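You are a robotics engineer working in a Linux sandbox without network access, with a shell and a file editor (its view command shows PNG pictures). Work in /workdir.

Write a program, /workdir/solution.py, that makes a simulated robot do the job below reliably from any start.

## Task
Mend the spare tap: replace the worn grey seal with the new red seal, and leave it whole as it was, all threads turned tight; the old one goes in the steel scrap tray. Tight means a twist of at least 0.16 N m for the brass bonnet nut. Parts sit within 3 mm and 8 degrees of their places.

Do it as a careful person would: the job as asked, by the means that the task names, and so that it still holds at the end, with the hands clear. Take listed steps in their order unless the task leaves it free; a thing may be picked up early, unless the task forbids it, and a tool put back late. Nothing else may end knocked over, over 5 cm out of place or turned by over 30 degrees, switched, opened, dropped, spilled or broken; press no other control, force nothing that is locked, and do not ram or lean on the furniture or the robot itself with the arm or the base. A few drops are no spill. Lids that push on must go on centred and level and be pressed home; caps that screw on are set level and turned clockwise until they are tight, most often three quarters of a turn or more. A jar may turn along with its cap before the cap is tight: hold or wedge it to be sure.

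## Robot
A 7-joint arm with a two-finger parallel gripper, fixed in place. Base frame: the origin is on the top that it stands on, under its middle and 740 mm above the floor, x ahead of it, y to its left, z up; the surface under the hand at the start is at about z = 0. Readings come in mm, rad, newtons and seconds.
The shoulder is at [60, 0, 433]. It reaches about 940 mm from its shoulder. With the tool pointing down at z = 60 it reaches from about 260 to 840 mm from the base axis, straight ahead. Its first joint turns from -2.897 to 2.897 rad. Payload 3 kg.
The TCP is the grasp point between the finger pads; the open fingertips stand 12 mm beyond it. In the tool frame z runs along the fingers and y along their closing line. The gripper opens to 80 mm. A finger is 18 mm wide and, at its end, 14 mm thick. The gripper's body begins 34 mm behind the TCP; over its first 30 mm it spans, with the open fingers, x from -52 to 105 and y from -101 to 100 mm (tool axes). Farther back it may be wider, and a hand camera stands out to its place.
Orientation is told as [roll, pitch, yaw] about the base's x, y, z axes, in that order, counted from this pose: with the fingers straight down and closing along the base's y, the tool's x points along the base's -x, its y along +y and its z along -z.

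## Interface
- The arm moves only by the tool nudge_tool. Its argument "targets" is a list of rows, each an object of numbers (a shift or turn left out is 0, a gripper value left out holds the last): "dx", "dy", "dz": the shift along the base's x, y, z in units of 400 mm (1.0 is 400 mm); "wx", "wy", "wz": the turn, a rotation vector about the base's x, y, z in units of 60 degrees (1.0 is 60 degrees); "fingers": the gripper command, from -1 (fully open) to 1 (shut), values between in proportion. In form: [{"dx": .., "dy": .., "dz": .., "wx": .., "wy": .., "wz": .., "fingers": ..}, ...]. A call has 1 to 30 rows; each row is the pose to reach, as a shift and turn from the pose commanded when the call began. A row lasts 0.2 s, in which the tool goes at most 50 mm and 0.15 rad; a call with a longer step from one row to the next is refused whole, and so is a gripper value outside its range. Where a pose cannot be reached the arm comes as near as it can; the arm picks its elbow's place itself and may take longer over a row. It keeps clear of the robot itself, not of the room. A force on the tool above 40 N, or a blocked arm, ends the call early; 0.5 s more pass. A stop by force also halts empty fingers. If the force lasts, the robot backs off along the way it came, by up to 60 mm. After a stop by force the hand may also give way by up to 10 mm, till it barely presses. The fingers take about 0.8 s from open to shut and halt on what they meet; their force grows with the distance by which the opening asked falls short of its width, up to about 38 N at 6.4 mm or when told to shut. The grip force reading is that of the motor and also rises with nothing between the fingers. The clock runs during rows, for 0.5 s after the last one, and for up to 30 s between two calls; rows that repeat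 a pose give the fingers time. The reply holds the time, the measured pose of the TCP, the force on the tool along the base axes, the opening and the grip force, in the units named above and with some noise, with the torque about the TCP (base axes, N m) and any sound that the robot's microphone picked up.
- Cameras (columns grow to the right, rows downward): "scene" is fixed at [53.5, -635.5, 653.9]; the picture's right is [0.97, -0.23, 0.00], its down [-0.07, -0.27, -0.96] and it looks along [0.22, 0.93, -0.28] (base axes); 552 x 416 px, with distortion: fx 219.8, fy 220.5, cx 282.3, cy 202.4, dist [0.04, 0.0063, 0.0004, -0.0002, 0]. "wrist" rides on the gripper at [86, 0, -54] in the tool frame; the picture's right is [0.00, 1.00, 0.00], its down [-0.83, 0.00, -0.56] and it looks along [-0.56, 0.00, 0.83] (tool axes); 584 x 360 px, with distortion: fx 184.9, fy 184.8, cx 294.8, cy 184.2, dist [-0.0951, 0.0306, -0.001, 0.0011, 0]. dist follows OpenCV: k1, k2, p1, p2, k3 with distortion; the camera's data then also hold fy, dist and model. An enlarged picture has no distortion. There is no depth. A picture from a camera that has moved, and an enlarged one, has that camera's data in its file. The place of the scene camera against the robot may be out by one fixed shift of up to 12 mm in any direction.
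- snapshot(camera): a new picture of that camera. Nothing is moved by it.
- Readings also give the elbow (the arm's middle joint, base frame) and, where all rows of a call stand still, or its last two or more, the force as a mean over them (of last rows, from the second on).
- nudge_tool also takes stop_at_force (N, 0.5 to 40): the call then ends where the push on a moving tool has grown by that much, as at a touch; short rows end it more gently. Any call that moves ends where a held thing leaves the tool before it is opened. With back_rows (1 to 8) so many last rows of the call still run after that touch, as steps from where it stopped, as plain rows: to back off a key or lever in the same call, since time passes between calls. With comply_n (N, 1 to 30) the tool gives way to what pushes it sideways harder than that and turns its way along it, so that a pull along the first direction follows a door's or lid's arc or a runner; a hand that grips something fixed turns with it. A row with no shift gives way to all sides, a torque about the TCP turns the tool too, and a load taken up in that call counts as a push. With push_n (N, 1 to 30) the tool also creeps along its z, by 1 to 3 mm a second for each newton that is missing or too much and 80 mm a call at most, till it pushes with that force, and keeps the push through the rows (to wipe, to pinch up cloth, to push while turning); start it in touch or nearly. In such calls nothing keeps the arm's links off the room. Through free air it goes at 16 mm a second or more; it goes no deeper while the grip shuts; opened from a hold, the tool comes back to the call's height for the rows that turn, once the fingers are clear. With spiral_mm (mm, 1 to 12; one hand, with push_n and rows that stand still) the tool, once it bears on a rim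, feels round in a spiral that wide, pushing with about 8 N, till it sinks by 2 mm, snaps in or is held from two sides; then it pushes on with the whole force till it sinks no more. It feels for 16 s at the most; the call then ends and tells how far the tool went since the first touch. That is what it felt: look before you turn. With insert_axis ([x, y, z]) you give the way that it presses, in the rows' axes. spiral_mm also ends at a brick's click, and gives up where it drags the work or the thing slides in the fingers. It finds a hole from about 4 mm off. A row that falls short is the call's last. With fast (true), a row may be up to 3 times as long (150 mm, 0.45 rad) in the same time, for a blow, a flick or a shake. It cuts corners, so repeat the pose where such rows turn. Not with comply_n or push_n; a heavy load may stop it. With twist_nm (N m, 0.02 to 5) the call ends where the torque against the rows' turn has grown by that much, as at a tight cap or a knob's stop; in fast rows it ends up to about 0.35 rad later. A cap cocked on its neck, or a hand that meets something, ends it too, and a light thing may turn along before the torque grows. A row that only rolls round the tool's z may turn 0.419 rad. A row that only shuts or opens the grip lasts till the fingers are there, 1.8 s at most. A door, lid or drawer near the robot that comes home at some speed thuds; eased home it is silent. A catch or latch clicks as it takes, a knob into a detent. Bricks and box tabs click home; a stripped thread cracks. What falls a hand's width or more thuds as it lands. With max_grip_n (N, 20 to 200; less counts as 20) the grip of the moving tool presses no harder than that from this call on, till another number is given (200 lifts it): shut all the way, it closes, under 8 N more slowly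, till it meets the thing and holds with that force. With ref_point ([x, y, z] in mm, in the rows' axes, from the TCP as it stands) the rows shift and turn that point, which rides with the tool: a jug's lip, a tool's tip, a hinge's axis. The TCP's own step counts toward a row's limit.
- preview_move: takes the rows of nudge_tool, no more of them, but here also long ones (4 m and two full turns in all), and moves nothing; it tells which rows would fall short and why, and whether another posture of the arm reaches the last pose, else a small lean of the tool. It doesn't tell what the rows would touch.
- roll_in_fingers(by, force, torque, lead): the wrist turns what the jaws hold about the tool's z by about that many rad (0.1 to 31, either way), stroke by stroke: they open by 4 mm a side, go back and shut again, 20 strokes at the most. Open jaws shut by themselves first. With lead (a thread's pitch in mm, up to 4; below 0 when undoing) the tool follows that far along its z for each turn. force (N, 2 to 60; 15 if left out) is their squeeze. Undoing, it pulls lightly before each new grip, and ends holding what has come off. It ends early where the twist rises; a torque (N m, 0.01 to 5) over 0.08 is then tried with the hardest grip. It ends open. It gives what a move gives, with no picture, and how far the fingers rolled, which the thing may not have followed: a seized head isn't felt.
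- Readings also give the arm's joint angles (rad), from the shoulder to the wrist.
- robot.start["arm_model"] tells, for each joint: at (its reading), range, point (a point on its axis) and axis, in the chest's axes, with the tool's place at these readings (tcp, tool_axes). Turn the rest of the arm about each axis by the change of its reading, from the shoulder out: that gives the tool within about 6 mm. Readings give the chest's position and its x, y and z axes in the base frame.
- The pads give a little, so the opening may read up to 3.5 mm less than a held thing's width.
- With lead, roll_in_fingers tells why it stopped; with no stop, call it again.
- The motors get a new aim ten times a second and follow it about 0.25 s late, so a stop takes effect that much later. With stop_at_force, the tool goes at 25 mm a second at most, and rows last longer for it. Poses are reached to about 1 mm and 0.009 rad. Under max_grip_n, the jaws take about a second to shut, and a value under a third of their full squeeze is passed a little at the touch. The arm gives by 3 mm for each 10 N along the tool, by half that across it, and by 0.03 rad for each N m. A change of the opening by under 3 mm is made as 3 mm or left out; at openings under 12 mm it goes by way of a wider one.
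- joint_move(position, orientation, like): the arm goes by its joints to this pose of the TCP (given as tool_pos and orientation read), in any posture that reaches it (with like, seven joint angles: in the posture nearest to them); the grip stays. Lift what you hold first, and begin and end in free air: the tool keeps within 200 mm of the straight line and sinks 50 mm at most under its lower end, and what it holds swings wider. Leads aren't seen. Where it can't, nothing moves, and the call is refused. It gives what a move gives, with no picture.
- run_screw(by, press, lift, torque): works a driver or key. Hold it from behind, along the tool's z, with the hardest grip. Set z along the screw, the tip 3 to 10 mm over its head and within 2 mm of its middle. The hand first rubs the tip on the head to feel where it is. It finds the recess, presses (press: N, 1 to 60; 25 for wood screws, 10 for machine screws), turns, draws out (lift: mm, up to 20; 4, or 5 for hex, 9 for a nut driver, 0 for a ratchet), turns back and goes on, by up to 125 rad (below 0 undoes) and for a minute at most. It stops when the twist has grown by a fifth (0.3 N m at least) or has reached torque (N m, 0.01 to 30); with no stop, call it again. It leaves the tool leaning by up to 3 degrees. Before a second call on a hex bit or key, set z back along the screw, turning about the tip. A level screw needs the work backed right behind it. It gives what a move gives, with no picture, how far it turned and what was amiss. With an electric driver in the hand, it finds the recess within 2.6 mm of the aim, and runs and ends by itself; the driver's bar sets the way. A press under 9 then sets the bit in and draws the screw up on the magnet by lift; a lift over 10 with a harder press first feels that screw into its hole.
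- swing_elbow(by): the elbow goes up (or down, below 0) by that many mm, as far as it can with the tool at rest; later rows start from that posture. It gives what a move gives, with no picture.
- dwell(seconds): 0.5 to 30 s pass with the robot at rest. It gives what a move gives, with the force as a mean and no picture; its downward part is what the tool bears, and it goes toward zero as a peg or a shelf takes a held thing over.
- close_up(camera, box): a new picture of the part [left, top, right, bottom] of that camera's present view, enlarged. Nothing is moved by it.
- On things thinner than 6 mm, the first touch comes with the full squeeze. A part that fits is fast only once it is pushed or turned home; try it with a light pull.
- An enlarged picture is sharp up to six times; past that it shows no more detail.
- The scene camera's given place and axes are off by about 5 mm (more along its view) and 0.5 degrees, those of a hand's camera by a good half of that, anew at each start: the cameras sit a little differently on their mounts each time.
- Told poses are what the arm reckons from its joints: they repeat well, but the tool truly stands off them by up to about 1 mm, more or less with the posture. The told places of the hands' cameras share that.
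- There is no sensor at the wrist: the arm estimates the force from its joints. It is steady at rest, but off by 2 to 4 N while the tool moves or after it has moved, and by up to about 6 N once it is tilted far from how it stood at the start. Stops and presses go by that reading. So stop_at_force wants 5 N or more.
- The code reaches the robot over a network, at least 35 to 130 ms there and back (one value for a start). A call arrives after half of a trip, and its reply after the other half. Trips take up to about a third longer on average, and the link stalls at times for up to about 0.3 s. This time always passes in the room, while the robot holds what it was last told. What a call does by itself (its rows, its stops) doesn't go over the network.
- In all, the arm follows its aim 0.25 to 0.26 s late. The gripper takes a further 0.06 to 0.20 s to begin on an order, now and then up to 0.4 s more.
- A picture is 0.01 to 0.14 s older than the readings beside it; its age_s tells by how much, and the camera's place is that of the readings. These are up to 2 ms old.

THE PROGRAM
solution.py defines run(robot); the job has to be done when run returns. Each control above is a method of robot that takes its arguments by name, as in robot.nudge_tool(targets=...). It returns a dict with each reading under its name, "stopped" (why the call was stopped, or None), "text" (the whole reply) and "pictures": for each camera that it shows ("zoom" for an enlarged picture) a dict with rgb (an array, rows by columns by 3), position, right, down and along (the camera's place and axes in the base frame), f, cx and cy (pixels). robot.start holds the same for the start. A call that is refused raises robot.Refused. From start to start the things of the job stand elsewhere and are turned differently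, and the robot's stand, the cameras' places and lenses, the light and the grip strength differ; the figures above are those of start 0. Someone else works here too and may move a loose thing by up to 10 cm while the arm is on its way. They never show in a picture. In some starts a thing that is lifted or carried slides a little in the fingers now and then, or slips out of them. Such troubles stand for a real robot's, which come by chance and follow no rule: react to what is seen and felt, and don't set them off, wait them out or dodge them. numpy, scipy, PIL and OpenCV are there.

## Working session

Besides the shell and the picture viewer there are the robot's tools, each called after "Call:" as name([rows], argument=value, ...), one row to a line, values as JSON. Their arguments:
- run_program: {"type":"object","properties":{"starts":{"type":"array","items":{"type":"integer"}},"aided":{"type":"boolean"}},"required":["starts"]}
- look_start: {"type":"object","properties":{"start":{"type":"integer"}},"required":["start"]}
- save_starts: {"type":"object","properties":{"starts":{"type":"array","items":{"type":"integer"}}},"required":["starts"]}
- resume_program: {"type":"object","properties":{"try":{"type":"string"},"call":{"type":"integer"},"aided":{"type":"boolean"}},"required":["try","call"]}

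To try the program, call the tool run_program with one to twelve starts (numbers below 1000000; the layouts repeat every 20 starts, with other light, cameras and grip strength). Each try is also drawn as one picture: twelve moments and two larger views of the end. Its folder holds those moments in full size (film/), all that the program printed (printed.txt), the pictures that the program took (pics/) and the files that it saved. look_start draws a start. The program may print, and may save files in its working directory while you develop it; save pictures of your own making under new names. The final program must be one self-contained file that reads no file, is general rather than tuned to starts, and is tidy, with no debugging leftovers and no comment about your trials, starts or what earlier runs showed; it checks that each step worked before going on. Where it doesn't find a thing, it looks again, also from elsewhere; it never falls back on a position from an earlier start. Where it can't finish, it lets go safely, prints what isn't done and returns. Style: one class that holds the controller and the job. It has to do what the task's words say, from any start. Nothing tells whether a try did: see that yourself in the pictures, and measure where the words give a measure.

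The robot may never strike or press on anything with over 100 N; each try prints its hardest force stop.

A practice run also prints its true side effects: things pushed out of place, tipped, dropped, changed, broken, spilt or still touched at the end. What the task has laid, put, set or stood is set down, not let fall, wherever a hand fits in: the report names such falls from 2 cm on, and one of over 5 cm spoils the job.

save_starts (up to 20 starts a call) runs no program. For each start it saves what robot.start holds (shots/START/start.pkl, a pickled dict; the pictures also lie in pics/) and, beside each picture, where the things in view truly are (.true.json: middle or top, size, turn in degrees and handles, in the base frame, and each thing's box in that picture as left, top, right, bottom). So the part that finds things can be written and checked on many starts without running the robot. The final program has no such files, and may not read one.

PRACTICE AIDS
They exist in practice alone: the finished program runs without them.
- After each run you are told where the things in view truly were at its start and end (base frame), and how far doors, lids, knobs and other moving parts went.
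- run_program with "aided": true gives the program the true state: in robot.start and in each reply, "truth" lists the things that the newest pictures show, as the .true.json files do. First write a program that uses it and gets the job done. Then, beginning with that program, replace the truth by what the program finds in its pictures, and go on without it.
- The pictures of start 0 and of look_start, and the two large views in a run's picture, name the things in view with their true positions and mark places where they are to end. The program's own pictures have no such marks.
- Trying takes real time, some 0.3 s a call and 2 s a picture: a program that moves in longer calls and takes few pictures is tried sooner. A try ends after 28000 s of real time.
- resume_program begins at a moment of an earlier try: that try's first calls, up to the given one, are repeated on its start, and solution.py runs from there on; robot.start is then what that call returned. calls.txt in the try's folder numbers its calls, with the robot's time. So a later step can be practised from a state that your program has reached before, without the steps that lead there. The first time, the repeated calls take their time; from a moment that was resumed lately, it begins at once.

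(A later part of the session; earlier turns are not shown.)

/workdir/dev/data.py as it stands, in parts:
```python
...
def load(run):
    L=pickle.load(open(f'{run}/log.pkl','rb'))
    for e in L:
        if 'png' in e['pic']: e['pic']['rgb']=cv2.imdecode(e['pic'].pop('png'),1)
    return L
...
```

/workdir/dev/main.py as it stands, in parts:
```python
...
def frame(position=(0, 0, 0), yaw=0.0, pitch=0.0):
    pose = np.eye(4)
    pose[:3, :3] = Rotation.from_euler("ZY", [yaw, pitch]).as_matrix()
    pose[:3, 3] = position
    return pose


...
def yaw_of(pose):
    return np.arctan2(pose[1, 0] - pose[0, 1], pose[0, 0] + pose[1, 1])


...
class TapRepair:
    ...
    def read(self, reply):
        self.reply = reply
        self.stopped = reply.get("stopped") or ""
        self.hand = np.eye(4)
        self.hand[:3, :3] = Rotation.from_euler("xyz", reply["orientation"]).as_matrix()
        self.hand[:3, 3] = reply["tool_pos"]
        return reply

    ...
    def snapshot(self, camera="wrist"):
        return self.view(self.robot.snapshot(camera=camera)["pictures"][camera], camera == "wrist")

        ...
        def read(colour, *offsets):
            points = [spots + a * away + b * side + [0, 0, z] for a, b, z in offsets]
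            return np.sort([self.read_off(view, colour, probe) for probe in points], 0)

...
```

```bash
cd /workdir; awk '{d=$2-p; p=$2; printf "%s:%s(%.1f) ", $1, substr($4,1,2), d} END{print ""}' runs/070_start338/calls.txt | fold -w 220; head -3 runs/070_start338/calls.txt
```

```text
1:nu(0.8) 2:jo(3.6) 3:nu(1.2) 4:sn(0.2) 5:cl(0.6) 6:jo(1.0) 7:sn(0.1) 8:cl(0.2) 9:jo(2.9) 10:sn(0.2) 11:cl(0.1) 12:jo(3.0) 13:sn(0.1) 14:cl(0.2) 15:jo(2.9) 16:sn(0.2) 17:cl(0.1) 18:jo(2.4) 19:cl(0.1) 20:jo(2.9) 21:cl(0.2
) 22:jo(3.0) 23:cl(0.1) 24:jo(3.0) 25:cl(0.2) 26:nu(1.3) 27:jo(4.6) 28:nu(1.0) 29:nu(0.9) 30:nu(2.6) 31:nu(1.2) 32:nu(2.8) 33:nu(0.9) 34:cl(0.1) 35:jo(1.6) 36:jo(1.8) 37:nu(4.8) 38:cl(0.2) 39:nu(2.4) 40:nu(2.2) 41:nu(1.1
) 42:nu(1.4) 43:cl(0.1) 44:nu(1.9) 45:jo(1.3) 46:jo(1.8) 47:nu(1.8) 48:cl(0.1) 49:nu(0.9) 50:nu(3.6) 51:nu(1.7) 52:nu(2.9) 53:nu(2.2) 54:cl(0.2) 55:jo(2.2) 56:jo(1.1) 57:nu(5.6) 58:cl(0.1) 59:nu(1.7) 60:nu(2.9) 61:nu(1.3
) 62:cl(0.1) 63:cl(0.1) 64:nu(1.5) 65:cl(0.2) 66:nu(1.2) 67:jo(1.9) 68:jo(1.1) 69:nu(1.8) 70:cl(0.1) 71:nu(0.9) 72:nu(3.4) 73:ro(33.2) 74:nu(5.6) 75:nu(2.0) 76:nu(0.8) 77:ro(25.2) 78:nu(5.6) 79:nu(2.0) 80:nu(0.9) 81:ro(2
5.7) 82:nu(5.7) 83:nu(2.0) 84:nu(0.8) 85:ro(9.4) 86:nu(0.8) 87:nu(0.8) 88:nu(5.7) 89:nu(3.0) 90:nu(0.8) 91:nu(2.8) 92:nu(1.9) 93:cl(0.1) 94:jo(1.9) 95:jo(1.4) 96:nu(4.9) 97:cl(0.2) 98:nu(1.7) 99:nu(2.0) 100:nu(1.1) 101:n
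u(1.2) 102:cl(0.1) 103:nu(1.5) 104:jo(1.4) 105:jo(1.4) 106:nu(1.0) 107:cl(0.1) 108:nu(0.9) 109:nu(3.4) 110:nu(1.8) 111:nu(2.8) 112:nu(1.0) 113:cl(0.1) 114:jo(3.5) 115:nu(3.4) 116:cl(0.2) 117:nu(1.7) 118:nu(2.8) 119:nu(1.
2) 120:nu(1.7) 121:cl(0.1) 122:nu(1.1) 123:jo(3.0) 124:nu(1.2) 125:cl(0.1) 126:nu(0.9) 127:nu(3.1) 128:nu(2.6) 129:nu(0.8) 130:nu(1.1) 131:nu(2.8) 132:nu(0.9) 133:nu(0.8) 134:cl(0.1) 135:nu(1.0) 136:jo(1.3) 137:jo(1.4) 1
38:sn(0.2) 139:jo(1.8) 140:nu(2.8) 141:nu(3.7) 142:nu(2.0) 143:nu(0.8) 144:nu(1.6) 145:nu(1.2) 146:cl(0.1) 147:jo(1.8) 148:jo(1.7) 149:nu(0.9) 150:cl(0.1) 151:nu(0.9) 152:nu(3.1) 153:nu(2.5) 154:nu(0.9) 155:nu(1.0) 156:n
u(0.8) 157:cl(0.2) 158:nu(2.6) 159:jo(2.8) 160:cl(0.1) 161:nu(0.8) 162:nu(1.9) 163:nu(1.9) 164:nu(1.8) 165:nu(1.0) 166:nu(1.3) 167:cl(0.1) 168:nu(1.1) 169:nu(2.4) 170:nu(2.6) 171:nu(1.5) 172:nu(1.4) 173:nu(1.4) 174:nu(1.
4) 175:nu(1.5) 176:nu(1.4) 177:nu(1.5) 178:nu(1.4) 179:nu(1.8) 180:nu(1.6) 181:jo(0.9) 182:nu(0.8) 183:cl(0.2) 184:jo(3.0) 185:nu(1.7) 186:cl(0.1) 187:nu(0.9) 188:nu(3.5) 189:nu(1.0) 190:nu(0.8) 191:cl(0.1) 192:nu(2.8) 1
93:jo(3.0) 194:cl(0.1) 195:nu(0.9) 196:nu(2.3) 197:nu(2.3) 198:nu(1.5) 199:nu(1.4) 200:nu(1.4) 201:nu(1.5) 202:nu(1.4) 203:nu(1.4) 204:nu(1.5) 205:nu(1.4) 206:nu(1.4) 207:nu(1.5) 208:nu(1.4) 209:nu(1.4) 210:nu(1.5) 211:n
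u(1.4) 212:nu(1.4) 213:nu(1.8) 214:nu(1.9) 215:nu(1.4) 216:nu(1.6) 217:nu(0.9) 218:jo(0.9) 219:cl(0.1) 220:jo(1.4) 221:jo(1.6) 222:nu(3.2) 223:cl(0.1) 224:nu(0.9) 225:nu(1.2) 226:nu(2.3) 227:jo(2.7) 228:sn(0.1) 229:jo(5.
1) 230:sn(0.1) 231:jo(2.8) 232:nu(5.7) 233:nu(1.0) 234:cl(0.1) 235:jo(2.1) 236:nu(1.8) 237:cl(0.2) 238:nu(0.9) 239:nu(2.4) 240:nu(1.8) 241:nu(0.8) 242:cl(0.1) 243:nu(3.5) 244:jo(1.2) 245:jo(1.4) 246:cl(0.1) 247:nu(0.9) 2
48:nu(5.6) 249:nu(3.1) 250:nu(2.3) 251:nu(1.8) 252:ro(29.5) 253:nu(0.9) 254:nu(0.8) 255:ro(30.2) 256:nu(0.8) 257:nu(0.8) 258:ro(30.3) 259:nu(0.8) 260:nu(0.8) 261:ro(13.3) 262:nu(1.0) 263:nu(0.9) 264:nu(1.6) 265:nu(0.8) 2
66:jo(1.7) 267:jo(0.8) 268:nu(0.9) 269:cl(0.1) 270:jo(1.2) 271:jo(1.9) 272:nu(1.6) 273:nu(0.8) 274:nu(3.0) 275:cl(0.2) 276:nu(0.9) 277:nu(2.6) 278:nu(1.7) 279:nu(0.9) 280:cl(0.1) 281:nu(3.5) 282:jo(1.2) 283:jo(1.9) 284:c
l(0.1) 285:nu(0.8) 286:nu(6.4) 287:nu(4.5) 288:nu(1.7) 289:nu(1.5) 290:nu(1.4) 291:nu(1.4) 292:nu(1.4) 293:nu(1.5) 294:nu(1.4) 295:nu(1.4) 296:nu(1.4) 297:nu(1.5) 298:nu(1.5) 299:nu(1.5) 300:nu(1.8) 301:nu(1.8) 302:nu(1.
5) 303:cl(0.1) 304:cl(0.2) 305:nu(1.6) 306:nu(0.9) 307:jo(0.8) 308:cl(0.2) 309:jo(1.3) 310:jo(1.3) 311:nu(4.4) 312:cl(0.1) 313:nu(0.9) 314:nu(2.7) 315:nu(1.2) 316:nu(0.8) 317:cl(0.1) 318:nu(3.6) 319:jo(1.1) 320:jo(1.1) 3
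21:cl(0.1) 322:nu(0.9) 323:nu(2.7) 324:nu(3.1) 325:nu(1.4) 326:nu(1.4) 327:nu(1.4) 328:nu(1.5) 329:nu(1.4) 330:nu(1.5) 331:nu(1.4) 332:nu(1.4) 333:nu(1.4) 334:nu(1.5) 335:nu(1.8) 336:nu(1.1) 337:nu(1.2) 338:jo(0.8) 339:c
l(0.2) 340:nu(1.2) 341:nu(1.9) 
1 0.8 s nudge_tool
2 4.4 s joint_move
3 5.6 s nudge_tool
```

```bash
cd /workdir; cp solution.py dev/final_v1.py; cat > solution.py <<'E'
def run(robot):
    print(" | ".join(l for l in robot.start["text"].split("\n") if l.startswith(("stop", "time", "tool_pos", "wrist_force", "width"))))
E
```

```text
(no output)
```

Call:
resume_program(try="070_start338", call=59)

```text
start 338: the program ran to its end; ended at 89 s after 0 calls; force stops 0; side effects: tr shroud is still touched; picture: runs/071_start338/film.png
truly, at the start (base frame, mm): new red seal middle [169.0, -498.0, 5.0], turned -3.0 degrees; black tap handle middle [76.0, -529.0, 163.0], turned -160.0 degrees; black shroud middle [65.0, -500.0, 109.0], turned -160.0 degrees; scrap top [103.0, -324.0, 4.0], turned -177.0 degrees; steel scrap tray middle [103.0, -324.0, 11.0], turned -177.0 degrees
truly, at the end (base frame, mm): new red seal middle [169.0, -498.0, 5.0], turned -3.0 degrees; blue tap cartridge middle [64.0, -498.0, 134.0], turned -160.0 degrees; black tap handle middle [-70.0, -407.0, 12.0], turned -159.0 degrees; brass bonnet nut middle [65.0, -500.0, 110.0], turned -160.0 degrees; black shroud middle [-114.0, -565.0, 44.0], turned -160.0 degrees; scrap top [103.0, -324.0, 4.0], turned -177.0 degrees; steel scrap tray middle [103.0, -324.0, 11.0], turned -177.0 degrees
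time: 89.4 | tool_pos: [-113.5, -565.3, 72.3] | wrist_force: [-1.1, 0.3, 0.1] | width: 53.2
```

Call:
resume_program(try="070_start338", call=179)

```text
start 338: the program ran to its end; ended at 369 s after 0 calls; force stops 0; side effects: tr seal is still touched; picture: runs/072_start338/film.png
truly, at the start (base frame, mm): new red seal middle [169.0, -498.0, 5.0], turned -3.0 degrees; black tap handle middle [76.0, -529.0, 163.0], turned -160.0 degrees; black shroud middle [65.0, -500.0, 109.0], turned -160.0 degrees; scrap top [103.0, -324.0, 4.0], turned -177.0 degrees; steel scrap tray middle [103.0, -324.0, 11.0], turned -177.0 degrees
truly, at the end (base frame, mm): new red seal middle [65.0, -500.0, 98.0], turned 66.0 degrees; blue tap cartridge middle [-8.0, -622.0, 33.0], turned -74.0 degrees; black tap handle middle [-70.0, -407.0, 12.0], turned -159.0 degrees; brass bonnet nut middle [-104.0, -297.0, 31.0], turned -160.0 degrees; black shroud middle [-114.0, -565.0, 41.0], turned -160.0 degrees; steel scrap tray middle [103.0, -324.0, 11.0], turned -177.0 degrees; leaflet middle [353.0, -400.0, 133.0], turned -91.0 degrees
time: 369.2 | tool_pos: [64.8, -500.4, 114.5] | wrist_force: [0.4, -0.3, 2.5] | width: 17.5
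```

```bash
cd /workdir; cat > solution.py <<'E'
def run(robot):
    print(robot.start["text"][:900].replace("\n", " | "))
    print(" | ".join(l for l in robot.dwell(seconds=0.5)["text"].split("\n") if "stop" in l))
E
```

```text
(no output)
```

Call:
resume_program(try="070_start338", call=60)

```text
start 338: the program ran to its end; ended at 94 s after 1 calls; force stops 0; side effects: tr shroud is still touched; picture: runs/073_start338/film.png
truly, at the start (base frame, mm): new red seal middle [169.0, -498.0, 5.0], turned -3.0 degrees; black tap handle middle [76.0, -529.0, 163.0], turned -160.0 degrees; black shroud middle [65.0, -500.0, 109.0], turned -160.0 degrees; scrap top [103.0, -324.0, 4.0], turned -177.0 degrees; steel scrap tray middle [103.0, -324.0, 11.0], turned -177.0 degrees
truly, at the end (base frame, mm): new red seal middle [169.0, -498.0, 5.0], turned -3.0 degrees; blue tap cartridge middle [64.0, -498.0, 134.0], turned -160.0 degrees; black tap handle middle [-70.0, -407.0, 12.0], turned -159.0 degrees; brass bonnet nut middle [65.0, -500.0, 110.0], turned -160.0 degrees; black shroud middle [-114.0, -565.0, 41.0], turned -160.0 degrees; scrap top [103.0, -324.0, 4.0], turned -177.0 degrees; steel scrap tray middle [103.0, -324.0, 11.0], turned -177.0 degrees
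time: 92.3 | tool_pos: [-113.7, -565.8, 69.7] | orientation: [0.0, 0.0, -1.225] | wrist_force: [-2.8, -0.1, -0.3] | torque: [0.0, -0.32, 0.0] | width: 53.2 | grip_force: 37.4 | joint angles: [-1.826, 0.78, -0.037, 1.969, 0.066, 0.394, -0.688] | elbow: [-13.9, -270.9, 600.0] | joints allow a turn about the tool's z of: [3.316, -3.665] | chest position: [-0.0, 0.1, 432.8] | chest axes: [[1.0, 0.0, 0.0], [0.0, 1.0, 0.0], [0.0, 0.0, 1.0]] | stopped in row 12: the force on the tool changed by as much as was asked; the commanded pose now lies on the row's line, as far along as the tool got
```

Call:
resume_program(try="070_start338", call=336)

```text
start 338: the program ran to its end; ended at 703 s after 1 calls; force stops 1, the hardest at 78 N; side effects: none; picture: runs/074_start338/film.png
truly, at the start (base frame, mm): new red seal middle [169.0, -498.0, 5.0], turned -3.0 degrees; black tap handle middle [76.0, -529.0, 163.0], turned -160.0 degrees; black shroud middle [65.0, -500.0, 109.0], turned -160.0 degrees; scrap top [103.0, -324.0, 4.0], turned -177.0 degrees; steel scrap tray middle [103.0, -324.0, 11.0], turned -177.0 degrees
truly, at the end (base frame, mm): black tap handle middle [76.0, -530.0, 165.0], turned -160.0 degrees; black shroud middle [65.0, -500.0, 109.0], turned -160.0 degrees; worn grey seal middle [104.0, -327.0, 9.0], turned -157.0 degrees; steel scrap tray middle [103.0, -324.0, 11.0], turned -177.0 degrees; leaflet middle [353.0, -400.0, 133.0], turned -91.0 degrees
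time: 702.0 | tool_pos: [64.9, -501.5, 167.6] | orientation: [0.0, -0.007, -1.229] | wrist_force: [-0.6, 2.1, 0.3] | mean force: [-0.42, 2.11, -0.31] | torque: [-0.2, -0.04, 0.11] | width: 57.2 | grip_force: 0.0 | joint angles: [-1.566, 0.367, 0.005, 2.386, 0.0, 0.382, -0.333] | elbow: [61.0, -190.0, 698.1] | joints allow a turn about the tool's z of: [3.142, -4.014] | chest position: [-0.0, 0.1, 432.8] | chest axes: [[1.0, 0.0, 0.0], [0.0, 1.0, 0.0], [0.0, 0.0, 1.0]] | stops so far: 1, the hardest at 78 N
stops so far: 1, the hardest at 78 N
```

```bash
cd /workdir; cat > solution.py <<'E'
def run(robot):
    print(" | ".join(l[:130] for l in robot.start["text"].split("\n") if l.startswith(("stop", "time", "tool_pos", "wrist_force", "torque", "width"))))
E
```

```text
(no output)
```

Call:
resume_program(try="070_start338", call=286)

```text
start 338: the program ran to its end; ended at 628 s after 0 calls; force stops 0; side effects: tr shroud is still touched; picture: runs/075_start338/film.png
truly, at the start (base frame, mm): new red seal middle [169.0, -498.0, 5.0], turned -3.0 degrees; black tap handle middle [76.0, -529.0, 163.0], turned -160.0 degrees; black shroud middle [65.0, -500.0, 109.0], turned -160.0 degrees; scrap top [103.0, -324.0, 4.0], turned -177.0 degrees; steel scrap tray middle [103.0, -324.0, 11.0], turned -177.0 degrees
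truly, at the end (base frame, mm): black tap handle middle [-70.0, -407.0, 12.0], turned -159.0 degrees; brass bonnet nut middle [65.0, -500.0, 110.0], turned -132.0 degrees; black shroud middle [65.0, -501.0, 158.0], turned -160.0 degrees; worn grey seal middle [104.0, -327.0, 9.0], turned -157.0 degrees; steel scrap tray middle [103.0, -324.0, 11.0], turned -177.0 degrees; leaflet middle [353.0, -400.0, 133.0], turned -91.0 degrees
time: 628.4 | tool_pos: [64.8, -501.0, 186.7] | wrist_force: [-0.7, 1.2, 0.7] | torque: [-0.06, -0.2, -0.02] | width: 53.2
```

Call:
resume_program(try="070_start338", call=301)

```text
start 338: the program ran to its end; ended at 654 s after 0 calls; force stops 0; side effects: tr shroud is still touched; picture: runs/076_start338/film.png
truly, at the start (base frame, mm): new red seal middle [169.0, -498.0, 5.0], turned -3.0 degrees; black tap handle middle [76.0, -529.0, 163.0], turned -160.0 degrees; black shroud middle [65.0, -500.0, 109.0], turned -160.0 degrees; scrap top [103.0, -324.0, 4.0], turned -177.0 degrees; steel scrap tray middle [103.0, -324.0, 11.0], turned -177.0 degrees
truly, at the end (base frame, mm): blue tap cartridge middle [64.0, -498.0, 134.0], turned -160.0 degrees; black tap handle middle [-70.0, -407.0, 12.0], turned -159.0 degrees; black shroud middle [65.0, -500.0, 109.0], turned -160.0 degrees; steel scrap tray middle [103.0, -324.0, 11.0], turned -177.0 degrees; leaflet middle [353.0, -400.0, 133.0], turned -91.0 degrees
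time: 654.1 | tool_pos: [65.1, -499.8, 137.0] | wrist_force: [-0.5, -3.9, 0.5] | torque: [-0.22, -0.06, 0.04] | width: 53.2
```

Call:
resume_program(try="070_start338", call=335)

```text
start 338: the program ran to its end; ended at 701 s after 0 calls; force stops 1, the hardest at 78 N; side effects: tr lever is still touched; picture: runs/077_start338/film.png
truly, at the start (base frame, mm): new red seal middle [169.0, -498.0, 5.0], turned -3.0 degrees; black tap handle middle [76.0, -529.0, 163.0], turned -160.0 degrees; black shroud middle [65.0, -500.0, 109.0], turned -160.0 degrees; scrap top [103.0, -324.0, 4.0], turned -177.0 degrees; steel scrap tray middle [103.0, -324.0, 11.0], turned -177.0 degrees
truly, at the end (base frame, mm): black tap handle middle [76.0, -530.0, 165.0], turned -160.0 degrees; black shroud middle [65.0, -500.0, 109.0], turned -160.0 degrees; worn grey seal middle [104.0, -327.0, 9.0], turned -157.0 degrees; steel scrap tray middle [103.0, -324.0, 11.0], turned -177.0 degrees; leaflet middle [353.0, -400.0, 133.0], turned -91.0 degrees
time: 700.9 | tool_pos: [64.9, -501.2, 167.4] | wrist_force: [-0.5, 2.2, -1.7] | torque: [-0.18, -0.04, 0.11] | width: 35.2 | stops so far: 1, the hardest at 78 N
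```

Call:
resume_program(try="070_start338", call=334)

```text
start 338: the program ran to its end; ended at 699 s after 0 calls; force stops 1, the hardest at 78 N; side effects: tr lever is still touched; picture: runs/078_start338/film.png
truly, at the start (base frame, mm): new red seal middle [169.0, -498.0, 5.0], turned -3.0 degrees; black tap handle middle [76.0, -529.0, 163.0], turned -160.0 degrees; black shroud middle [65.0, -500.0, 109.0], turned -160.0 degrees; scrap top [103.0, -324.0, 4.0], turned -177.0 degrees; steel scrap tray middle [103.0, -324.0, 11.0], turned -177.0 degrees
truly, at the end (base frame, mm): black tap handle middle [76.0, -530.0, 165.0], turned -160.0 degrees; black shroud middle [65.0, -500.0, 109.0], turned -160.0 degrees; worn grey seal middle [104.0, -327.0, 9.0], turned -157.0 degrees; steel scrap tray middle [103.0, -324.0, 11.0], turned -177.0 degrees; leaflet middle [353.0, -400.0, 133.0], turned -91.0 degrees
time: 699.1 | tool_pos: [64.9, -501.3, 167.1] | wrist_force: [-0.7, 1.7, 1.0] | torque: [-0.1, -0.07, 0.12] | width: 35.2 | stops so far: 1, the hardest at 78 N | stopped in row 4: the force on the tool passed its limit at 78 N (the readings are from after the stop); the commanded pose is now
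```

```bash
cd /workdir; for r in 066_start207 054_start155 067_start219; do echo == $r; grep -E "put_on/(push|lower)" runs/$r/trace.txt | tail -16 | cut -c1-170; done
```

```text
== 066_start207
#272 602 put_on/lower/slide [400.1, -308.3, 187.1] F [-0.8, 0.5, 0.0] w 53.3 35.7 q [0.1, -0.06, -0.26]
#273 607 put_on/lower/slide [399.7, -307.9, 140.7] F [0.8, 0.2, 0.0] w 53.3 35.7 q [0.06, -0.09, -0.24]
#274 609 put_on/lower/slide [399.8, -308.0, 138.2] F [0.9, 0.2, 1.3] w 53.3 36.4 q [0.06, -0.09, -0.24] stopped in row 6: the force on the tool changed by as much as was 
#275 610 put_on/push [399.8, -308.0, 138.2] F [0.8, 0.7, 3.2] w 53.3 36.9 q [0.06, -0.09, -0.24]
#276 612 put_on/push [399.9, -308.1, 138.1] F [0.0, 1.1, 5.5] w 53.3 35.9 q [0.06, -0.09, -0.24]
#277 613 put_on/push [400.0, -308.2, 138.1] F [-0.5, 1.7, 8.3] w 53.3 36.2 q [0.06, -0.09, -0.24]
#278 615 put_on/push [400.1, -308.3, 138.1] F [-1.3, 2.2, 10.8] w 53.3 36.2 q [0.06, -0.09, -0.24]
#279 616 put_on/push [400.2, -308.4, 138.0] F [-1.9, 2.8, 13.5] w 53.3 36.5 q [0.06, -0.09, -0.24]
#280 618 put_on/push [400.6, -308.2, 138.2] F [-2.2, 1.1, 15.4] w 53.3 35.9 q [0.06, -0.09, -0.23]
#281 619 put_on/push [400.4, -308.3, 138.1] F [-1.3, 1.7, 17.3] w 53.3 36.1 q [0.06, -0.09, -0.24]
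#282 620 put_on/push [399.8, -307.6, 137.0] F [-5.1, 4.2, 19.5] w 53.3 36.1 q [0.06, -0.09, -0.24] heard: snap
#304 651 put_on/lower/slide [400.3, -308.1, 170.9] F [-0.3, 0.3, 0.5] w 35.1 36.1 q [0.0, -0.02, -0.29]
#305 654 put_on/lower/slide [400.7, -308.4, 167.3] F [-0.9, 1.0, -0.5] w 35.1 36.0 q [0.0, -0.02, -0.29] stopped in row 10: the force on the tool changed by as much as wa
#306 656 put_on/push [401.0, -308.7, 167.2] F [0.3, -0.2, -1.7] w 35.1 36.2 q [0.0, -0.02, -0.29]
#307 657 put_on/push [400.4, -308.3, 167.1] F [-0.8, 1.1, 3.1] w 35.1 37.1 q [0.0, -0.02, -0.29]
#308 658 put_on/push [400.4, -308.3, 167.1] F [-0.1, 0.6, 1.1] w 35.1 36.4 q [0.0, -0.02, -0.29] stopped in row 2: the force on the tool passed its limit at 40 N (the rea
== 054_start155
#302 679 put_on/lower/slide [115.2, 499.6, 138.5] F [0.5, -0.1, 1.2] w 53.0 42.0 q [0.0, 0.0, -0.46] stopped in row 8: the force on the tool changed by as much as was ask
#303 681 put_on/push [115.2, 499.8, 138.4] F [0.6, -0.5, 3.4] w 53.0 41.8 q [0.0, 0.0, -0.46]
#304 682 put_on/push [115.2, 499.5, 138.4] F [0.6, 0.1, 5.4] w 53.0 42.4 q [0.0, 0.0, -0.46]
#305 684 put_on/push [115.2, 500.0, 138.3] F [0.4, -0.4, 8.0] w 53.0 41.9 q [0.0, 0.0, -0.46]
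#306 685 put_on/push [115.0, 500.3, 138.5] F [0.4, 0.2, 9.9] w 53.0 41.9 q [0.0, 0.0, -0.46]
#307 686 put_on/push [115.0, 500.5, 138.4] F [0.9, -1.0, 12.3] w 53.0 41.4 q [0.0, 0.0, -0.46]
#308 688 put_on/push [114.9, 500.6, 138.4] F [0.8, -1.0, 12.4] w 53.0 41.9 q [0.0, 0.0, -0.46]
#309 689 put_on/push [114.9, 500.2, 137.3] F [-0.1, -3.1, 13.9] w 53.0 41.4 q [0.0, 0.0, -0.46] heard: snap
#333 723 put_on/lower/slide [114.8, 500.1, 169.5] F [0.1, 1.0, 0.2] w 35.1 42.1 q [0.07, -0.06, -3.12]
#334 726 put_on/lower/slide [114.9, 500.0, 167.7] F [1.5, 1.8, 1.4] w 35.1 41.7 q [0.07, -0.06, -3.12] stopped in row 10: the force on the tool changed by as much as was 
#335 727 put_on/push [114.8, 500.2, 167.7] F [0.8, 0.5, 3.6] w 35.1 42.0 q [0.07, -0.06, -3.12]
#336 729 put_on/push [114.9, 500.5, 167.7] F [0.8, 0.7, 5.3] w 35.1 41.5 q [0.07, -0.06, -3.12]
#337 730 put_on/push [114.8, 500.2, 167.6] F [0.3, 1.6, 7.1] w 35.1 42.0 q [0.07, -0.06, -3.12]
#338 732 put_on/push [115.0, 500.7, 167.4] F [-0.1, 0.0, 9.7] w 35.1 42.2 q [0.07, -0.07, -3.12]
#339 733 put_on/push [115.0, 500.8, 167.4] F [-0.4, -1.1, 12.2] w 35.1 41.8 q [0.07, -0.07, -3.12]
#340 735 put_on/push [115.1, 500.4, 167.3] F [0.2, 1.3, -0.4] w 35.5 42.2 q [0.07, -0.07, -3.11] stopped in row 4: the force on the tool passed its limit at 40 N (the rea
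== 067_start219
#367 740 put_on/push [165.1, -550.2, 138.4] F [-0.6, 1.4, 12.4] w 52.8 32.1 q [-0.01, 0.02, -0.18]
#368 741 put_on/push [165.2, -550.5, 138.3] F [-0.9, 3.3, 15.4] w 52.8 31.6 q [-0.01, 0.02, -0.18]
#369 743 put_on/push [165.1, -550.4, 138.3] F [-0.4, 2.7, 16.9] w 52.8 32.0 q [-0.01, 0.02, -0.18]
#370 744 put_on/push [165.2, -549.5, 137.1] F [-1.6, 6.1, 19.4] w 52.8 32.2 q [-0.01, 0.02, -0.18] heard: snap
#394 776 put_on/lower/slide [165.3, -550.7, 169.9] F [0.9, -1.6, 1.0] w 35.5 31.9 q [0.02, -0.02, -0.15]
#395 779 put_on/lower/slide [165.3, -550.8, 166.9] F [0.6, 0.1, 2.0] w 35.5 32.4 q [0.02, -0.02, -0.15] stopped in row 10: the force on the tool changed by as much as was
#396 781 put_on/push [165.4, -550.9, 166.9] F [0.4, 0.8, 4.2] w 35.5 32.2 q [0.02, -0.02, -0.15]
#397 782 put_on/push [165.4, -551.0, 166.9] F [0.4, 1.4, 6.4] w 35.5 32.2 q [0.02, -0.02, -0.15]
#398 784 put_on/push [165.4, -551.2, 166.9] F [0.1, 2.5, 8.6] w 35.5 31.4 q [0.02, -0.02, -0.15]
#399 785 put_on/push [165.4, -551.1, 166.8] F [0.7, 1.3, 9.8] w 35.5 32.0 q [0.02, -0.02, -0.15]
#400 786 put_on/push [165.4, -551.1, 166.8] F [0.4, 1.9, 12.0] w 35.5 32.6 q [0.02, -0.02, -0.15]
#401 788 put_on/push [165.4, -551.1, 166.8] F [0.3, 3.0, 14.3] w 35.5 31.7 q [0.02, -0.02, -0.15]
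#402 789 put_on/push [165.4, -551.2, 166.8] F [0.1, 4.0, 16.6] w 35.5 32.0 q [0.02, -0.02, -0.15]
#403 790 put_on/push [165.5, -551.3, 166.6] F [-1.7, 4.3, 18.8] w 35.5 32.3 q [0.02, -0.02, -0.15]
#404 792 put_on/push [165.4, -551.1, 166.6] F [0.3, 3.7, 20.4] w 35.5 32.1 q [0.02, -0.02, -0.15]
#405 793 put_on/push [165.4, -551.2, 166.3] F [-1.2, 3.9, 22.1] w 35.5 31.9 q [0.02, -0.02, -0.15]
```

```bash
cd /workdir; cat > /tmp/st.py <<'E'
import re,glob,numpy as np,collections
rows=collections.defaultdict(list); pulls=collections.defaultdict(list)
for f in sorted(glob.glob('/workdir/runs/05[456]*/trace.txt')+glob.glob('/workdir/runs/06[1567]*/trace.txt')):
    cur=None; seq=[]; last=None
    for l in list(open(f))+['===== x x']:
        m=re.match(r'#(\d+) \d+ (\S+) \[(.*?)\] F \[(.*?)\]',l)
        if m and m[2].endswith('put_on/push') and 'recover' not in m[2]:
            if not seq: seq=[last]
            seq.append((float(m[3].split(',')[2]),float(m[4].split(',')[2]),'snap' in l or 'click' in l,'passed its limit' in l))
        elif m or l.startswith('====='):
            if seq: rows[cur].append((f[14:26],seq)); seq=[]
            if m:
                last=(float(m[3].split(',')[2]),float(m[4].split(',')[2]),'snap' in l or 'click' in l,False)
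                if 'lift_off/slide' in m[2] and cur[0]=='take_off': pulls[cur[1]].append(('heard' in l, re.findall('heard: (.*)',l)))
        if l.startswith('====='): cur=tuple(l.strip().split(' ',2)[1:])
for k,v in rows.items():
    print(k,len(v),'snaps',sum(any(s[2] for s in q) for _,q in v),'spikes',sum(any(s[3] for s in q) for _,q in v))
    d=np.array([q[0][0]-q[-1][0] for _,q in v]); print('  travel pct',np.percentile(d,[0,10,50,90,97,100]).round(1))
    for lim in (6,10,14):
        d=np.array([next((s[0] for s in q if s[1]>lim),q[-1][0])-q[-1][0] for _,q in v]); print('  after',lim,np.percentile(d,[0,50,90,97,100]).round(1))
    if k[1]=='handle':
        for n,q in v:
            if q[0][0]-q[-1][0]>1.2: print('   ',n,[(s[0],round(s[1])) for s in q])
print({k:collections.Counter(str(x[1]) for x in v) for k,v in pulls.items()})
E
python3 /tmp/st.py
```

```text
('put_on', 'cartridge') 81 snaps 0 spikes 1
  travel pct [0.1 0.2 1.1 1.7 2.  2.1]
  after 6 [0.  1.  1.6 1.8 2.1]
  after 10 [0.  0.7 1.6 1.6 1.8]
  after 14 [0.  0.2 1.2 1.4 1.5]
('put_on', 'shroud') 79 snaps 79 spikes 0
  travel pct [0.4 1.  1.2 1.4 1.5 1.8]
  after 6 [0.  1.  1.2 1.3 1.4]
  after 10 [0.  0.9 1.2 1.3 1.4]
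  after 14 [0.  0.  1.1 1.2 1.3]
('put_on', 'handle') 79 snaps 0 spikes 2
  travel pct [-0.3  0.   0.2  3.8  4.6  5.1]
  after 6 [-0.3  0.2  3.8  4.6  5.1]
  after 10 [-0.3  0.2  3.8  4.5  5.1]
  after 14 [-0.3  0.1  3.7  4.5  5. ]
    054_start149 [(167.1, 3), (167.1, 5), (167.1, 8), (167.1, 10), (167.0, 13), (166.9, 14), (166.9, 16), (166.9, 19), (166.8, 21), (166.7, 21), (166.3, 21), (165.2, 20), (164.7, 22), (164.3, 24)]
    054_start151 [(164.1, 3), (164.1, 6), (164.1, 8), (164.1, 11), (164.0, 12), (163.9, 15), (163.9, 17), (163.7, 19), (163.3, 20), (162.9, 21), (161.8, 21), (161.8, 24)]
    054_start152 [(166.8, 1), (166.7, 3), (166.7, 6), (166.8, 8), (166.8, 11), (166.7, 13), (166.7, 15), (166.9, 18), (166.8, 20), (165.8, 20), (165.5, 21), (163.9, 22), (163.6, 22)]
    054_start153 [(166.8, -1), (166.8, 1), (166.8, 4), (166.8, 5), (166.8, 8), (166.8, 10), (166.8, 12), (166.7, 15), (166.7, 16), (166.6, 19), (165.8, 20), (165.7, 20), (165.5, 20), (164.0, 20), (163.1, 22), (163.1, 24)]
    054_start156 [(166.8, -1), (166.8, 1), (166.8, 4), (166.9, 6), (166.8, 7), (166.8, 10), (166.8, 12), (166.7, 14), (166.7, 16), (166.3, 18), (166.2, 19), (165.3, 17), (164.8, 19), (164.0, 20), (162.8, 20), (161.7, 22)]
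    055_start163 [(166.6, 0), (166.6, 3), (166.6, 5), (166.6, 8), (166.6, 10), (166.5, 11), (166.5, 12), (166.5, 14), (166.5, 19), (166.1, 20), (165.8, 20), (164.2, 20), (164.1, 19), (163.7, 20), (162.0, 22)]
    055_start169 [(167.2, 1), (167.2, 3), (167.2, 6), (167.3, 8), (167.2, 10), (167.2, 12), (167.2, 14), (167.2, 17), (167.1, 18), (166.9, 20), (166.9, 20), (165.8, 20), (165.2, 21), (164.6, 21), (163.8, 21), (163.8, 24)]
    056_start172 [(167.0, 1), (167.0, 4), (167.0, 6), (167.0, 8), (167.0, 11), (167.1, 13), (167.1, 15), (167.1, 17), (167.0, 20), (166.6, 22), (166.6, 22), (165.1, 22), (163.9, 22), (163.9, 22)]
    056_start176 [(166.9, 0), (166.9, 3), (166.9, 6), (166.9, 8), (166.9, 9), (166.9, 12), (166.9, 14), (166.9, 17), (166.8, 16), (166.3, 21), (166.2, 21), (164.8, 20), (164.8, 20), (163.9, 21), (162.4, 21)]
    061_start182 [(166.7, 0), (166.7, 2), (166.7, 5), (166.7, 8), (166.7, 11), (166.7, 14), (166.7, 16), (166.7, 19), (166.7, 19), (165.9, 20), (165.1, 22), (163.7, 22), (162.7, 22), (162.7, 25)]
    061_start186 [(167.1, 0), (167.1, 2), (167.1, 5), (167.1, 7), (167.1, 9), (167.1, 12), (167.1, 13), (167.1, 16), (167.1, 18), (166.9, 20), (166.9, 20), (165.6, 22), (165.4, 22), (164.1, 22), (162.6, 21)]
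    065_start197 [(166.7, 0), (166.7, 3), (166.7, 5), (166.7, 8), (166.6, 10), (166.6, 12), (166.6, 14), (166.6, 16), (166.5, 19), (166.3, 20), (166.2, 20), (165.3, 20), (164.5, 20), (163.6, 20), (163.6, 23)]
    065_start201 [(166.8, 0), (166.8, 2), (166.8, 4), (166.8, 6), (166.8, 8), (166.8, 10), (166.8, 13), (166.7, 15), (166.7, 18), (166.7, 19), (166.3, 20), (166.0, 21), (164.9, 21), (164.5, 22), (163.8, 22), (162.7, 22)]
    065_start203 [(165.9, -1), (165.9, 2), (164.9, 6), (164.8, 9), (164.8, 11), (164.8, 11), (164.8, 14), (164.7, 16), (164.5, 18), (163.9, 19), (163.9, 22), (163.9, 23)]
    065_start204 [(166.9, 1), (166.9, 3), (166.9, 5), (166.9, 8), (166.8, 9), (166.8, 12), (166.7, 14), (166.7, 16), (166.7, 18), (166.5, 20), (165.9, 20), (165.2, 20), (164.7, 22), (164.7, 24)]
    066_start211 [(167.1, 1), (167.1, 4), (167.2, 6), (167.2, 9), (167.1, 10), (167.1, 13), (167.1, 15), (167.1, 18), (167.2, 19), (167.0, 18), (166.8, 21), (165.7, 22)]
    066_start212 [(166.9, 1), (166.9, 4), (166.9, 6), (166.8, 8), (166.9, 11), (166.8, 12), (166.8, 15), (166.8, 16), (166.8, 18), (166.0, 20), (165.4, 20), (164.9, 20), (164.0, 20), (162.6, 20)]
    067_start206 [(166.9, -1), (166.9, 2), (166.9, 4), (166.9, 6), (166.9, 8), (166.9, 11), (166.9, 13), (166.9, 16), (166.9, 17), (166.6, 19), (166.6, 20), (165.4, 20), (165.0, 20), (163.8, 21), (163.0, 21), (162.3, 23)]
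    067_start223 [(167.0, 1), (167.0, 3), (167.0, 5), (167.0, 7), (167.0, 10), (167.0, 12), (166.9, 15), (166.5, 16), (165.9, 16), (165.0, 17), (165.0, 19), (164.9, 22), (164.8, 24)]
{'handle': Counter({'[]': 84}), 'shroud': Counter({"['pop']": 94, '[]': 1}), 'nut': Counter({'[]': 85}), 'cartridge': Counter({'[]': 81})}
```

```bash
cd /workdir; awk '$1>=335 && $1<=375{d=$2-p; printf "%s:%s(%.1f) ", $1, substr($4,1,2), d} {p=$2} END{print ""}' runs/070_start347/calls.txt; awk '$1>=48 && $1<=125{d=$2-p; printf "%s:%s(%.1f) ", $1, substr($4,1,2), d} {p=$2} END{print ""}' runs/070_start328/calls.txt; python3 - <<'E'
import json,numpy as np
for r,ns in (('347',(64,72,77,82,85,388,393,398,415,419)),('328',(59,67,72,77,79,85,108,113,116,123,128,133,358,364,368,386))):
    o=[]
    for n in ns:
        d=json.load(open(f'/workdir/runs/070_start{r}/pics/{n:03d}_zoom.json')); v=d['right']; o.append((n,d.get('time_s'),round(np.degrees(np.arctan2(v[1],v[0])),1)))
    print(r,o)
E
for f in runs/0[3-6]*/trace.txt; do awk -v f=$f '/^===== /{on=($0=="===== put_on shroud")} on&&/heard: snap/{s=1} on&&s&&/fit shroud/{y=$(NF-2)} END{if(y!=""&&(y>8||y<-8))print f,"snap heard, yaw error",y}' $f; done | head
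```

```text
335:ro(13.0) 336:nu(1.7) 337:nu(0.8) 338:nu(1.7) 339:nu(0.9) 340:jo(1.2) 341:cl(0.1) 342:jo(2.0) 343:jo(1.2) 344:nu(3.6) 345:cl(0.2) 346:nu(0.8) 347:nu(2.7) 348:nu(1.8) 349:nu(1.0) 350:cl(0.1) 351:nu(3.5) 352:jo(1.4) 353:jo(1.9) 354:cl(0.1) 355:nu(1.7) 356:nu(5.6) 357:nu(4.4) 358:nu(1.9) 359:nu(1.5) 360:nu(1.4) 361:nu(1.5) 362:nu(1.4) 363:nu(1.5) 364:nu(1.4) 365:nu(1.9) 366:nu(1.2) 367:nu(1.0) 368:nu(2.1) 369:nu(1.8) 370:nu(1.1) 371:cl(0.1) 372:cl(0.2) 373:nu(1.7) 374:jo(1.0) 375:cl(0.2) 
48:cl(0.1) 49:nu(0.9) 50:nu(3.6) 51:nu(1.7) 52:nu(2.8) 53:nu(2.3) 54:cl(0.1) 55:jo(1.7) 56:jo(1.3) 57:nu(4.8) 58:cl(0.1) 59:nu(1.9) 60:nu(2.1) 61:nu(1.2) 62:cl(0.1) 63:nu(0.8) 64:cl(0.2) 65:nu(1.7) 66:nu(3.6) 67:jo(2.1) 68:jo(1.3) 69:cl(0.1) 70:nu(0.8) 71:nu(6.4) 72:nu(4.4) 73:nu(2.9) 74:nu(1.4) 75:nu(1.4) 76:nu(1.4) 77:nu(1.4) 78:nu(1.4) 79:nu(1.4) 80:nu(1.5) 81:nu(1.8) 82:nu(1.8) 83:nu(1.2) 84:nu(1.0) 85:nu(2.0) 86:nu(1.8) 87:nu(1.2) 88:cl(0.1) 89:cl(0.2) 90:nu(1.6) 91:jo(0.9) 92:cl(0.1) 93:jo(0.8) 94:nu(0.8) 95:cl(0.1) 96:nu(0.9) 97:nu(3.6) 98:nu(1.7) 99:nu(2.8) 100:nu(2.2) 101:cl(0.1) 102:jo(1.6) 103:jo(1.4) 104:nu(4.9) 105:cl(0.1) 106:nu(1.6) 107:nu(2.3) 108:nu(1.0) 109:cl(0.1) 110:cl(0.1) 111:nu(1.4) 112:cl(0.1) 113:nu(1.3) 114:jo(1.3) 115:jo(1.5) 116:nu(1.0) 117:cl(0.1) 118:nu(0.8) 119:nu(3.5) 120:ro(32.6) 121:nu(5.6) 122:nu(2.0) 123:nu(0.8) 124:ro(24.9) 125:nu(5.6) 
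347 [(64, None, np.float64(65.3)), (72, None, np.float64(65.3)), (77, None, np.float64(65.3)), (82, None, np.float64(65.3)), (85, None, np.float64(65.3)), (388, None, np.float64(65.4)), (393, None, np.float64(65.4)), (398, None, np.float64(65.4)), (415, None, np.float64(67.9)), (419, None, np.float64(65.3))]
328 [(59, None, np.float64(20.2)), (67, None, np.float64(20.2)), (72, None, np.float64(20.3)), (77, None, np.float64(20.3)), (79, None, np.float64(20.3)), (85, None, np.float64(20.4)), (108, None, np.float64(20.2)), (113, None, np.float64(20.2)), (116, None, np.float64(20.2)), (123, None, np.float64(20.2)), (128, None, np.float64(20.2)), (133, None, np.float64(20.2)), (358, None, np.float64(20.5)), (364, None, np.float64(20.5)), (368, None, np.float64(20.5)), (386, None, np.float64(20.5))]
runs/040_start103/trace.txt snap heard, yaw error -31.7
runs/040_start111/trace.txt snap heard, yaw error -32.2
runs/040_start112/trace.txt snap heard, yaw error 29.1
runs/046_start123/trace.txt snap heard, yaw error 67.7
runs/046_start125/trace.txt snap heard, yaw error -11.0
runs/046_start129/trace.txt snap heard, yaw error 38.1
runs/054_start151/trace.txt snap heard, yaw error 109.6
runs/056_start176/trace.txt snap heard, yaw error -10.1
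runs/061_start183/trace.txt snap heard, yaw error -19.5
runs/061_start185/trace.txt snap heard, yaw error -9.9
```

```bash
cd /workdir; cat > dev/probe.py <<'E'

def run(robot):
    j = object.__new__(TapRepair); j.robot = robot; j.held = None; j.barred = []
    j.read(robot.start); j.aim = j.hand.copy()
    def say(tag):
        print(tag, j.reply['tool_pos'], 'F', j.reply['wrist_force'], 'side', round(float(np.dot(j.reply['wrist_force'], j.hand[:3, 1])), 1), 'w', j.reply['width'], j.reply['grip_force'], j.stopped[:40])
    def yaw():
        t = [t for t in robot.snapshot(camera='wrist')['truth'] if t['name'] == 'black shroud']
        print('   shroud', t and (t[0]['centre'], t[0]['yaw'], t[0]['tilt']))
    say('start'); yaw()
    hand = frame([*TAP, j.aim[2, 3]], yaw_of(j.aim))
    exec(TEST)
E
cat > dev/pb.sh <<'E'
#!/bin/bash
cd /workdir; (head -n -4 dev/main.py; echo; echo "TAP=$1"; echo "TEST='''$2'''"; cat dev/probe.py) > solution.py; python3 -c "compile(open('solution.py').read(),'s','exec')"
E
chmod +x dev/pb.sh; tail -5 dev/main.py; dev/pb.sh "(399.7,-307.3)" "
j.fingers(61.6); say('part open'); yaw()
j.slide(raised(hand,-14),step=2); say('down'); yaw()
j.fingers(74.6); say('open'); yaw()
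"; grep -h -A1 -B2 "twist_free" runs/061_start183/trace.txt runs/061_start185/trace.txt runs/056_start176/trace.txt | cut -c1-150; grep -l twist_free runs/05[456]*/trace.txt runs/06[1567]*/trace.txt
```

```text
        self.withdraw()


def run(robot):
    TapRepair(robot).run()
#282 624 put_on/ease_off [164.7, -449.6, 137.1] F [0.4, 1.6, 2.4] w 52.9 41.7 q [-0.02, -0.0, -0.12]
#283 625 put_on/release/fingers [173.3, -446.2, 137.0] F [24.5, 8.4, 3.3] w 71.5 0.0 q [-0.02, -0.01, -0.1]
#284 626 put_on/release/twist_free/fingers [168.0, -448.3, 137.1] F [9.8, 5.1, 3.7] w 60.0 0.1 q [-0.02, -0.01, -0.11]
#285 628 put_on/release/twist_free/slide [162.8, -443.6, 137.0] F [8.4, 26.1, 9.7] w 58.7 0.2 q [0.05, -0.13, -0.5]
#286 629 put_on/release/twist_free/slide [164.8, -443.5, 137.1] F [-1.2, 2.5, 1.7] w 61.2 0.0 q [0.05, -0.09, -0.47] stopped in row 5: the force on th
#287 631 put_on/release/fingers [168.9, -439.5, 137.3] F [10.4, 12.4, 4.3] w 72.5 0.0 q [0.05, -0.09, -0.46]
#288 632 put_on/release/twist_free/fingers [164.8, -443.3, 137.4] F [0.5, 0.2, -0.3] w 61.4 0.0 q [0.06, -0.08, -0.47]
#289 634 put_on/release/twist_free/slide [164.7, -451.6, 137.7] F [-2.8, -1.1, -1.2] w 61.4 0.0 q [0.16, -0.23, -0.96]
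#290 636 put_on/release/twist_free/slide [163.9, -450.2, 137.4] F [-1.0, -1.9, -0.9] w 61.4 0.0 q [0.04, -0.06, -0.49]
#291 637 put_on/release/fingers [163.9, -450.2, 137.3] F [-1.0, -2.0, -1.0] w 74.5 0.0 q [0.04, -0.06, -0.49]
--
#81 124 recover/put_on/ease_off [399.2, -307.9, 136.8] F [-1.4, 1.0, 2.0] w 52.9 42.5 q [0.06, -0.13, -0.21]
#82 126 recover/put_on/release/fingers [402.9, -299.2, 136.6] F [8.0, 23.9, 2.3] w 72.1 0.0 q [0.06, -0.14, -0.18]
#83 127 recover/put_on/release/twist_free/fingers [400.6, -304.3, 136.7] F [2.2, 11.2, 0.6] w 60.8 0.2 q [0.06, -0.13, -0.2]
#84 129 recover/put_on/release/twist_free/slide [397.0, -311.6, 135.2] F [-1.2, 0.8, 1.3] w 62.1 0.1 q [0.18, -0.26, -0.72]
#85 131 recover/put_on/release/twist_free/slide [398.7, -307.8, 138.2] F [-1.4, 2.0, -1.3] w 62.1 0.0 q [0.07, -0.1, -0.23]
#86 132 recover/put_on/release/fingers [398.6, -307.9, 138.3] F [-1.6, 2.2, -1.3] w 75.1 0.1 q [0.07, -0.1, -0.23]
--
#81 128 recover/put_on/ease_off [293.6, 414.0, 137.6] F [0.4, -0.3, 3.0] w 53.0 34.6 q [-0.0, -0.0, -0.07]
#82 129 recover/put_on/release/fingers [285.2, 417.9, 137.3] F [-21.0, 8.4, 2.8] w 71.8 0.1 q [-0.01, -0.01, -0.05]
#83 130 recover/put_on/release/twist_free/fingers [290.3, 415.4, 137.7] F [-8.0, 3.6, 2.2] w 60.3 0.1 q [-0.0, -0.01, -0.06]
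#84 132 recover/put_on/release/twist_free/slide [297.4, 412.0, 136.2] F [0.2, 0.0, -0.9] w 61.6 0.1 q [0.1, -0.18, -0.55]
#85 134 recover/put_on/release/twist_free/slide [293.6, 413.8, 137.6] F [0.1, 0.8, -1.1] w 61.6 0.1 q [0.01, -0.03, -0.05]
#86 135 recover/put_on/release/fingers [293.6, 413.8, 137.5] F [0.1, 0.8, -1.1] w 74.6 0.1 q [0.01, -0.03, -0.05]
runs/056_start176/trace.txt
runs/056_start181/trace.txt
runs/061_start183/trace.txt
runs/061_start185/trace.txt
runs/061_start188/trace.txt
runs/061_start189/trace.txt
runs/061_start191/trace.txt
runs/061_start193/trace.txt
runs/065_start197/trace.txt
runs/066_start211/trace.txt
runs/066_start212/trace.txt
runs/066_start216/trace.txt
```

Call:
resume_program(try="070_start347", call=366, aided=true)

```text
start 347: the program ran to its end; ended at 780 s after 7 calls; force stops 1, the hardest at 43 N; side effects: tr shroud is still touched; picture: runs/079_start347/film.png
truly, at the start (base frame, mm): new red seal middle [332.0, -209.0, 5.0], turned 132.0 degrees; black tap handle middle [428.0, -321.0, 163.0], turned -115.0 degrees; black shroud middle [400.0, -307.0, 109.0], turned -115.0 degrees; scrap top [189.0, -291.0, 4.0], turned 127.0 degrees; steel scrap tray middle [189.0, -291.0, 11.0], turned 127.0 degrees
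truly, at the end (base frame, mm): blue tap cartridge middle [398.0, -306.0, 134.0], turned -115.0 degrees; black tap handle middle [381.0, -506.0, 12.0], turned -115.0 degrees; black shroud middle [400.0, -307.0, 109.0], turned -114.0 degrees; worn grey seal middle [187.0, -289.0, 9.0], turned -112.0 degrees; scrap top [189.0, -291.0, 4.0], turned 127.0 degrees; steel scrap tray middle [189.0, -291.0, 11.0], turned 127.0 degrees; leaflet middle [637.0, -71.0, 133.0], turned -48.0 degrees
start [403.3, -299.1, 137.3] F [7.5, 24.7, 4.3] side 25.6 w 70.8 0.0 
   shroud ([400.0, -307.0, 109.0], -115.0, 0)
part open [400.9, -303.7, 137.3] F [0.8, 9.3, 3.4] side 8.8 w 60.5 0.0 
   shroud ([400.0, -307.0, 109.0], -115.0, 0)
down [401.1, -303.8, 136.5] F [-1.4, -1.6, -2.1] side -2.0 w 59.9 1.0 stopped in row 8: the force on the tool 
   shroud ([400.0, -307.0, 109.0], -115.0, 0)
open [403.4, -298.5, 136.5] F [6.0, 16.8, 0.4] side 17.8 w 72.2 0.0 
   shroud ([400.0, -307.0, 109.0], -114.0, 0)
```

```bash
cd /workdir; for f in $(grep -l twist_free runs/05[456]*/trace.txt runs/06[1567]*/trace.txt); do awk -v f=$f '/twist_free\/fingers/{n++; who=cur} /^===== /{cur=$2" "$3; on=($0=="===== put_on shroud")} on&&/fit shroud/{y=$(NF-2)} END{print f,n,who,y}' $f; done; dev/pb.sh "(399.7,-307.3)" "
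j.fingers(61.6); say('part open')
for p in (0.15,-0.15,0):
    j.slide(hand @ frame(pitch=p), stop_at_force=20); say('pitch %s'%p)
yaw()
j.fingers(74.6); say('open'); yaw()
"
```

```text
runs/056_start176/trace.txt 1 take_off shroud -10.1
runs/056_start181/trace.txt 1 take_off shroud 0.0
runs/061_start183/trace.txt 2 put_on shroud -19.5
runs/061_start185/trace.txt 1 take_off shroud -9.9
runs/061_start188/trace.txt 1 take_off shroud -9.9
runs/061_start189/trace.txt 1 take_off shroud 
runs/061_start191/trace.txt 2 take_off shroud -0.7
runs/061_start193/trace.txt 1 take_off shroud -9.1
runs/065_start197/trace.txt 1 put_on shroud -0.9
runs/066_start211/trace.txt 1 take_off shroud -29.9
runs/066_start212/trace.txt 3 put_on shroud 8.9
runs/066_start216/trace.txt 1 take_off shroud 105.9
```

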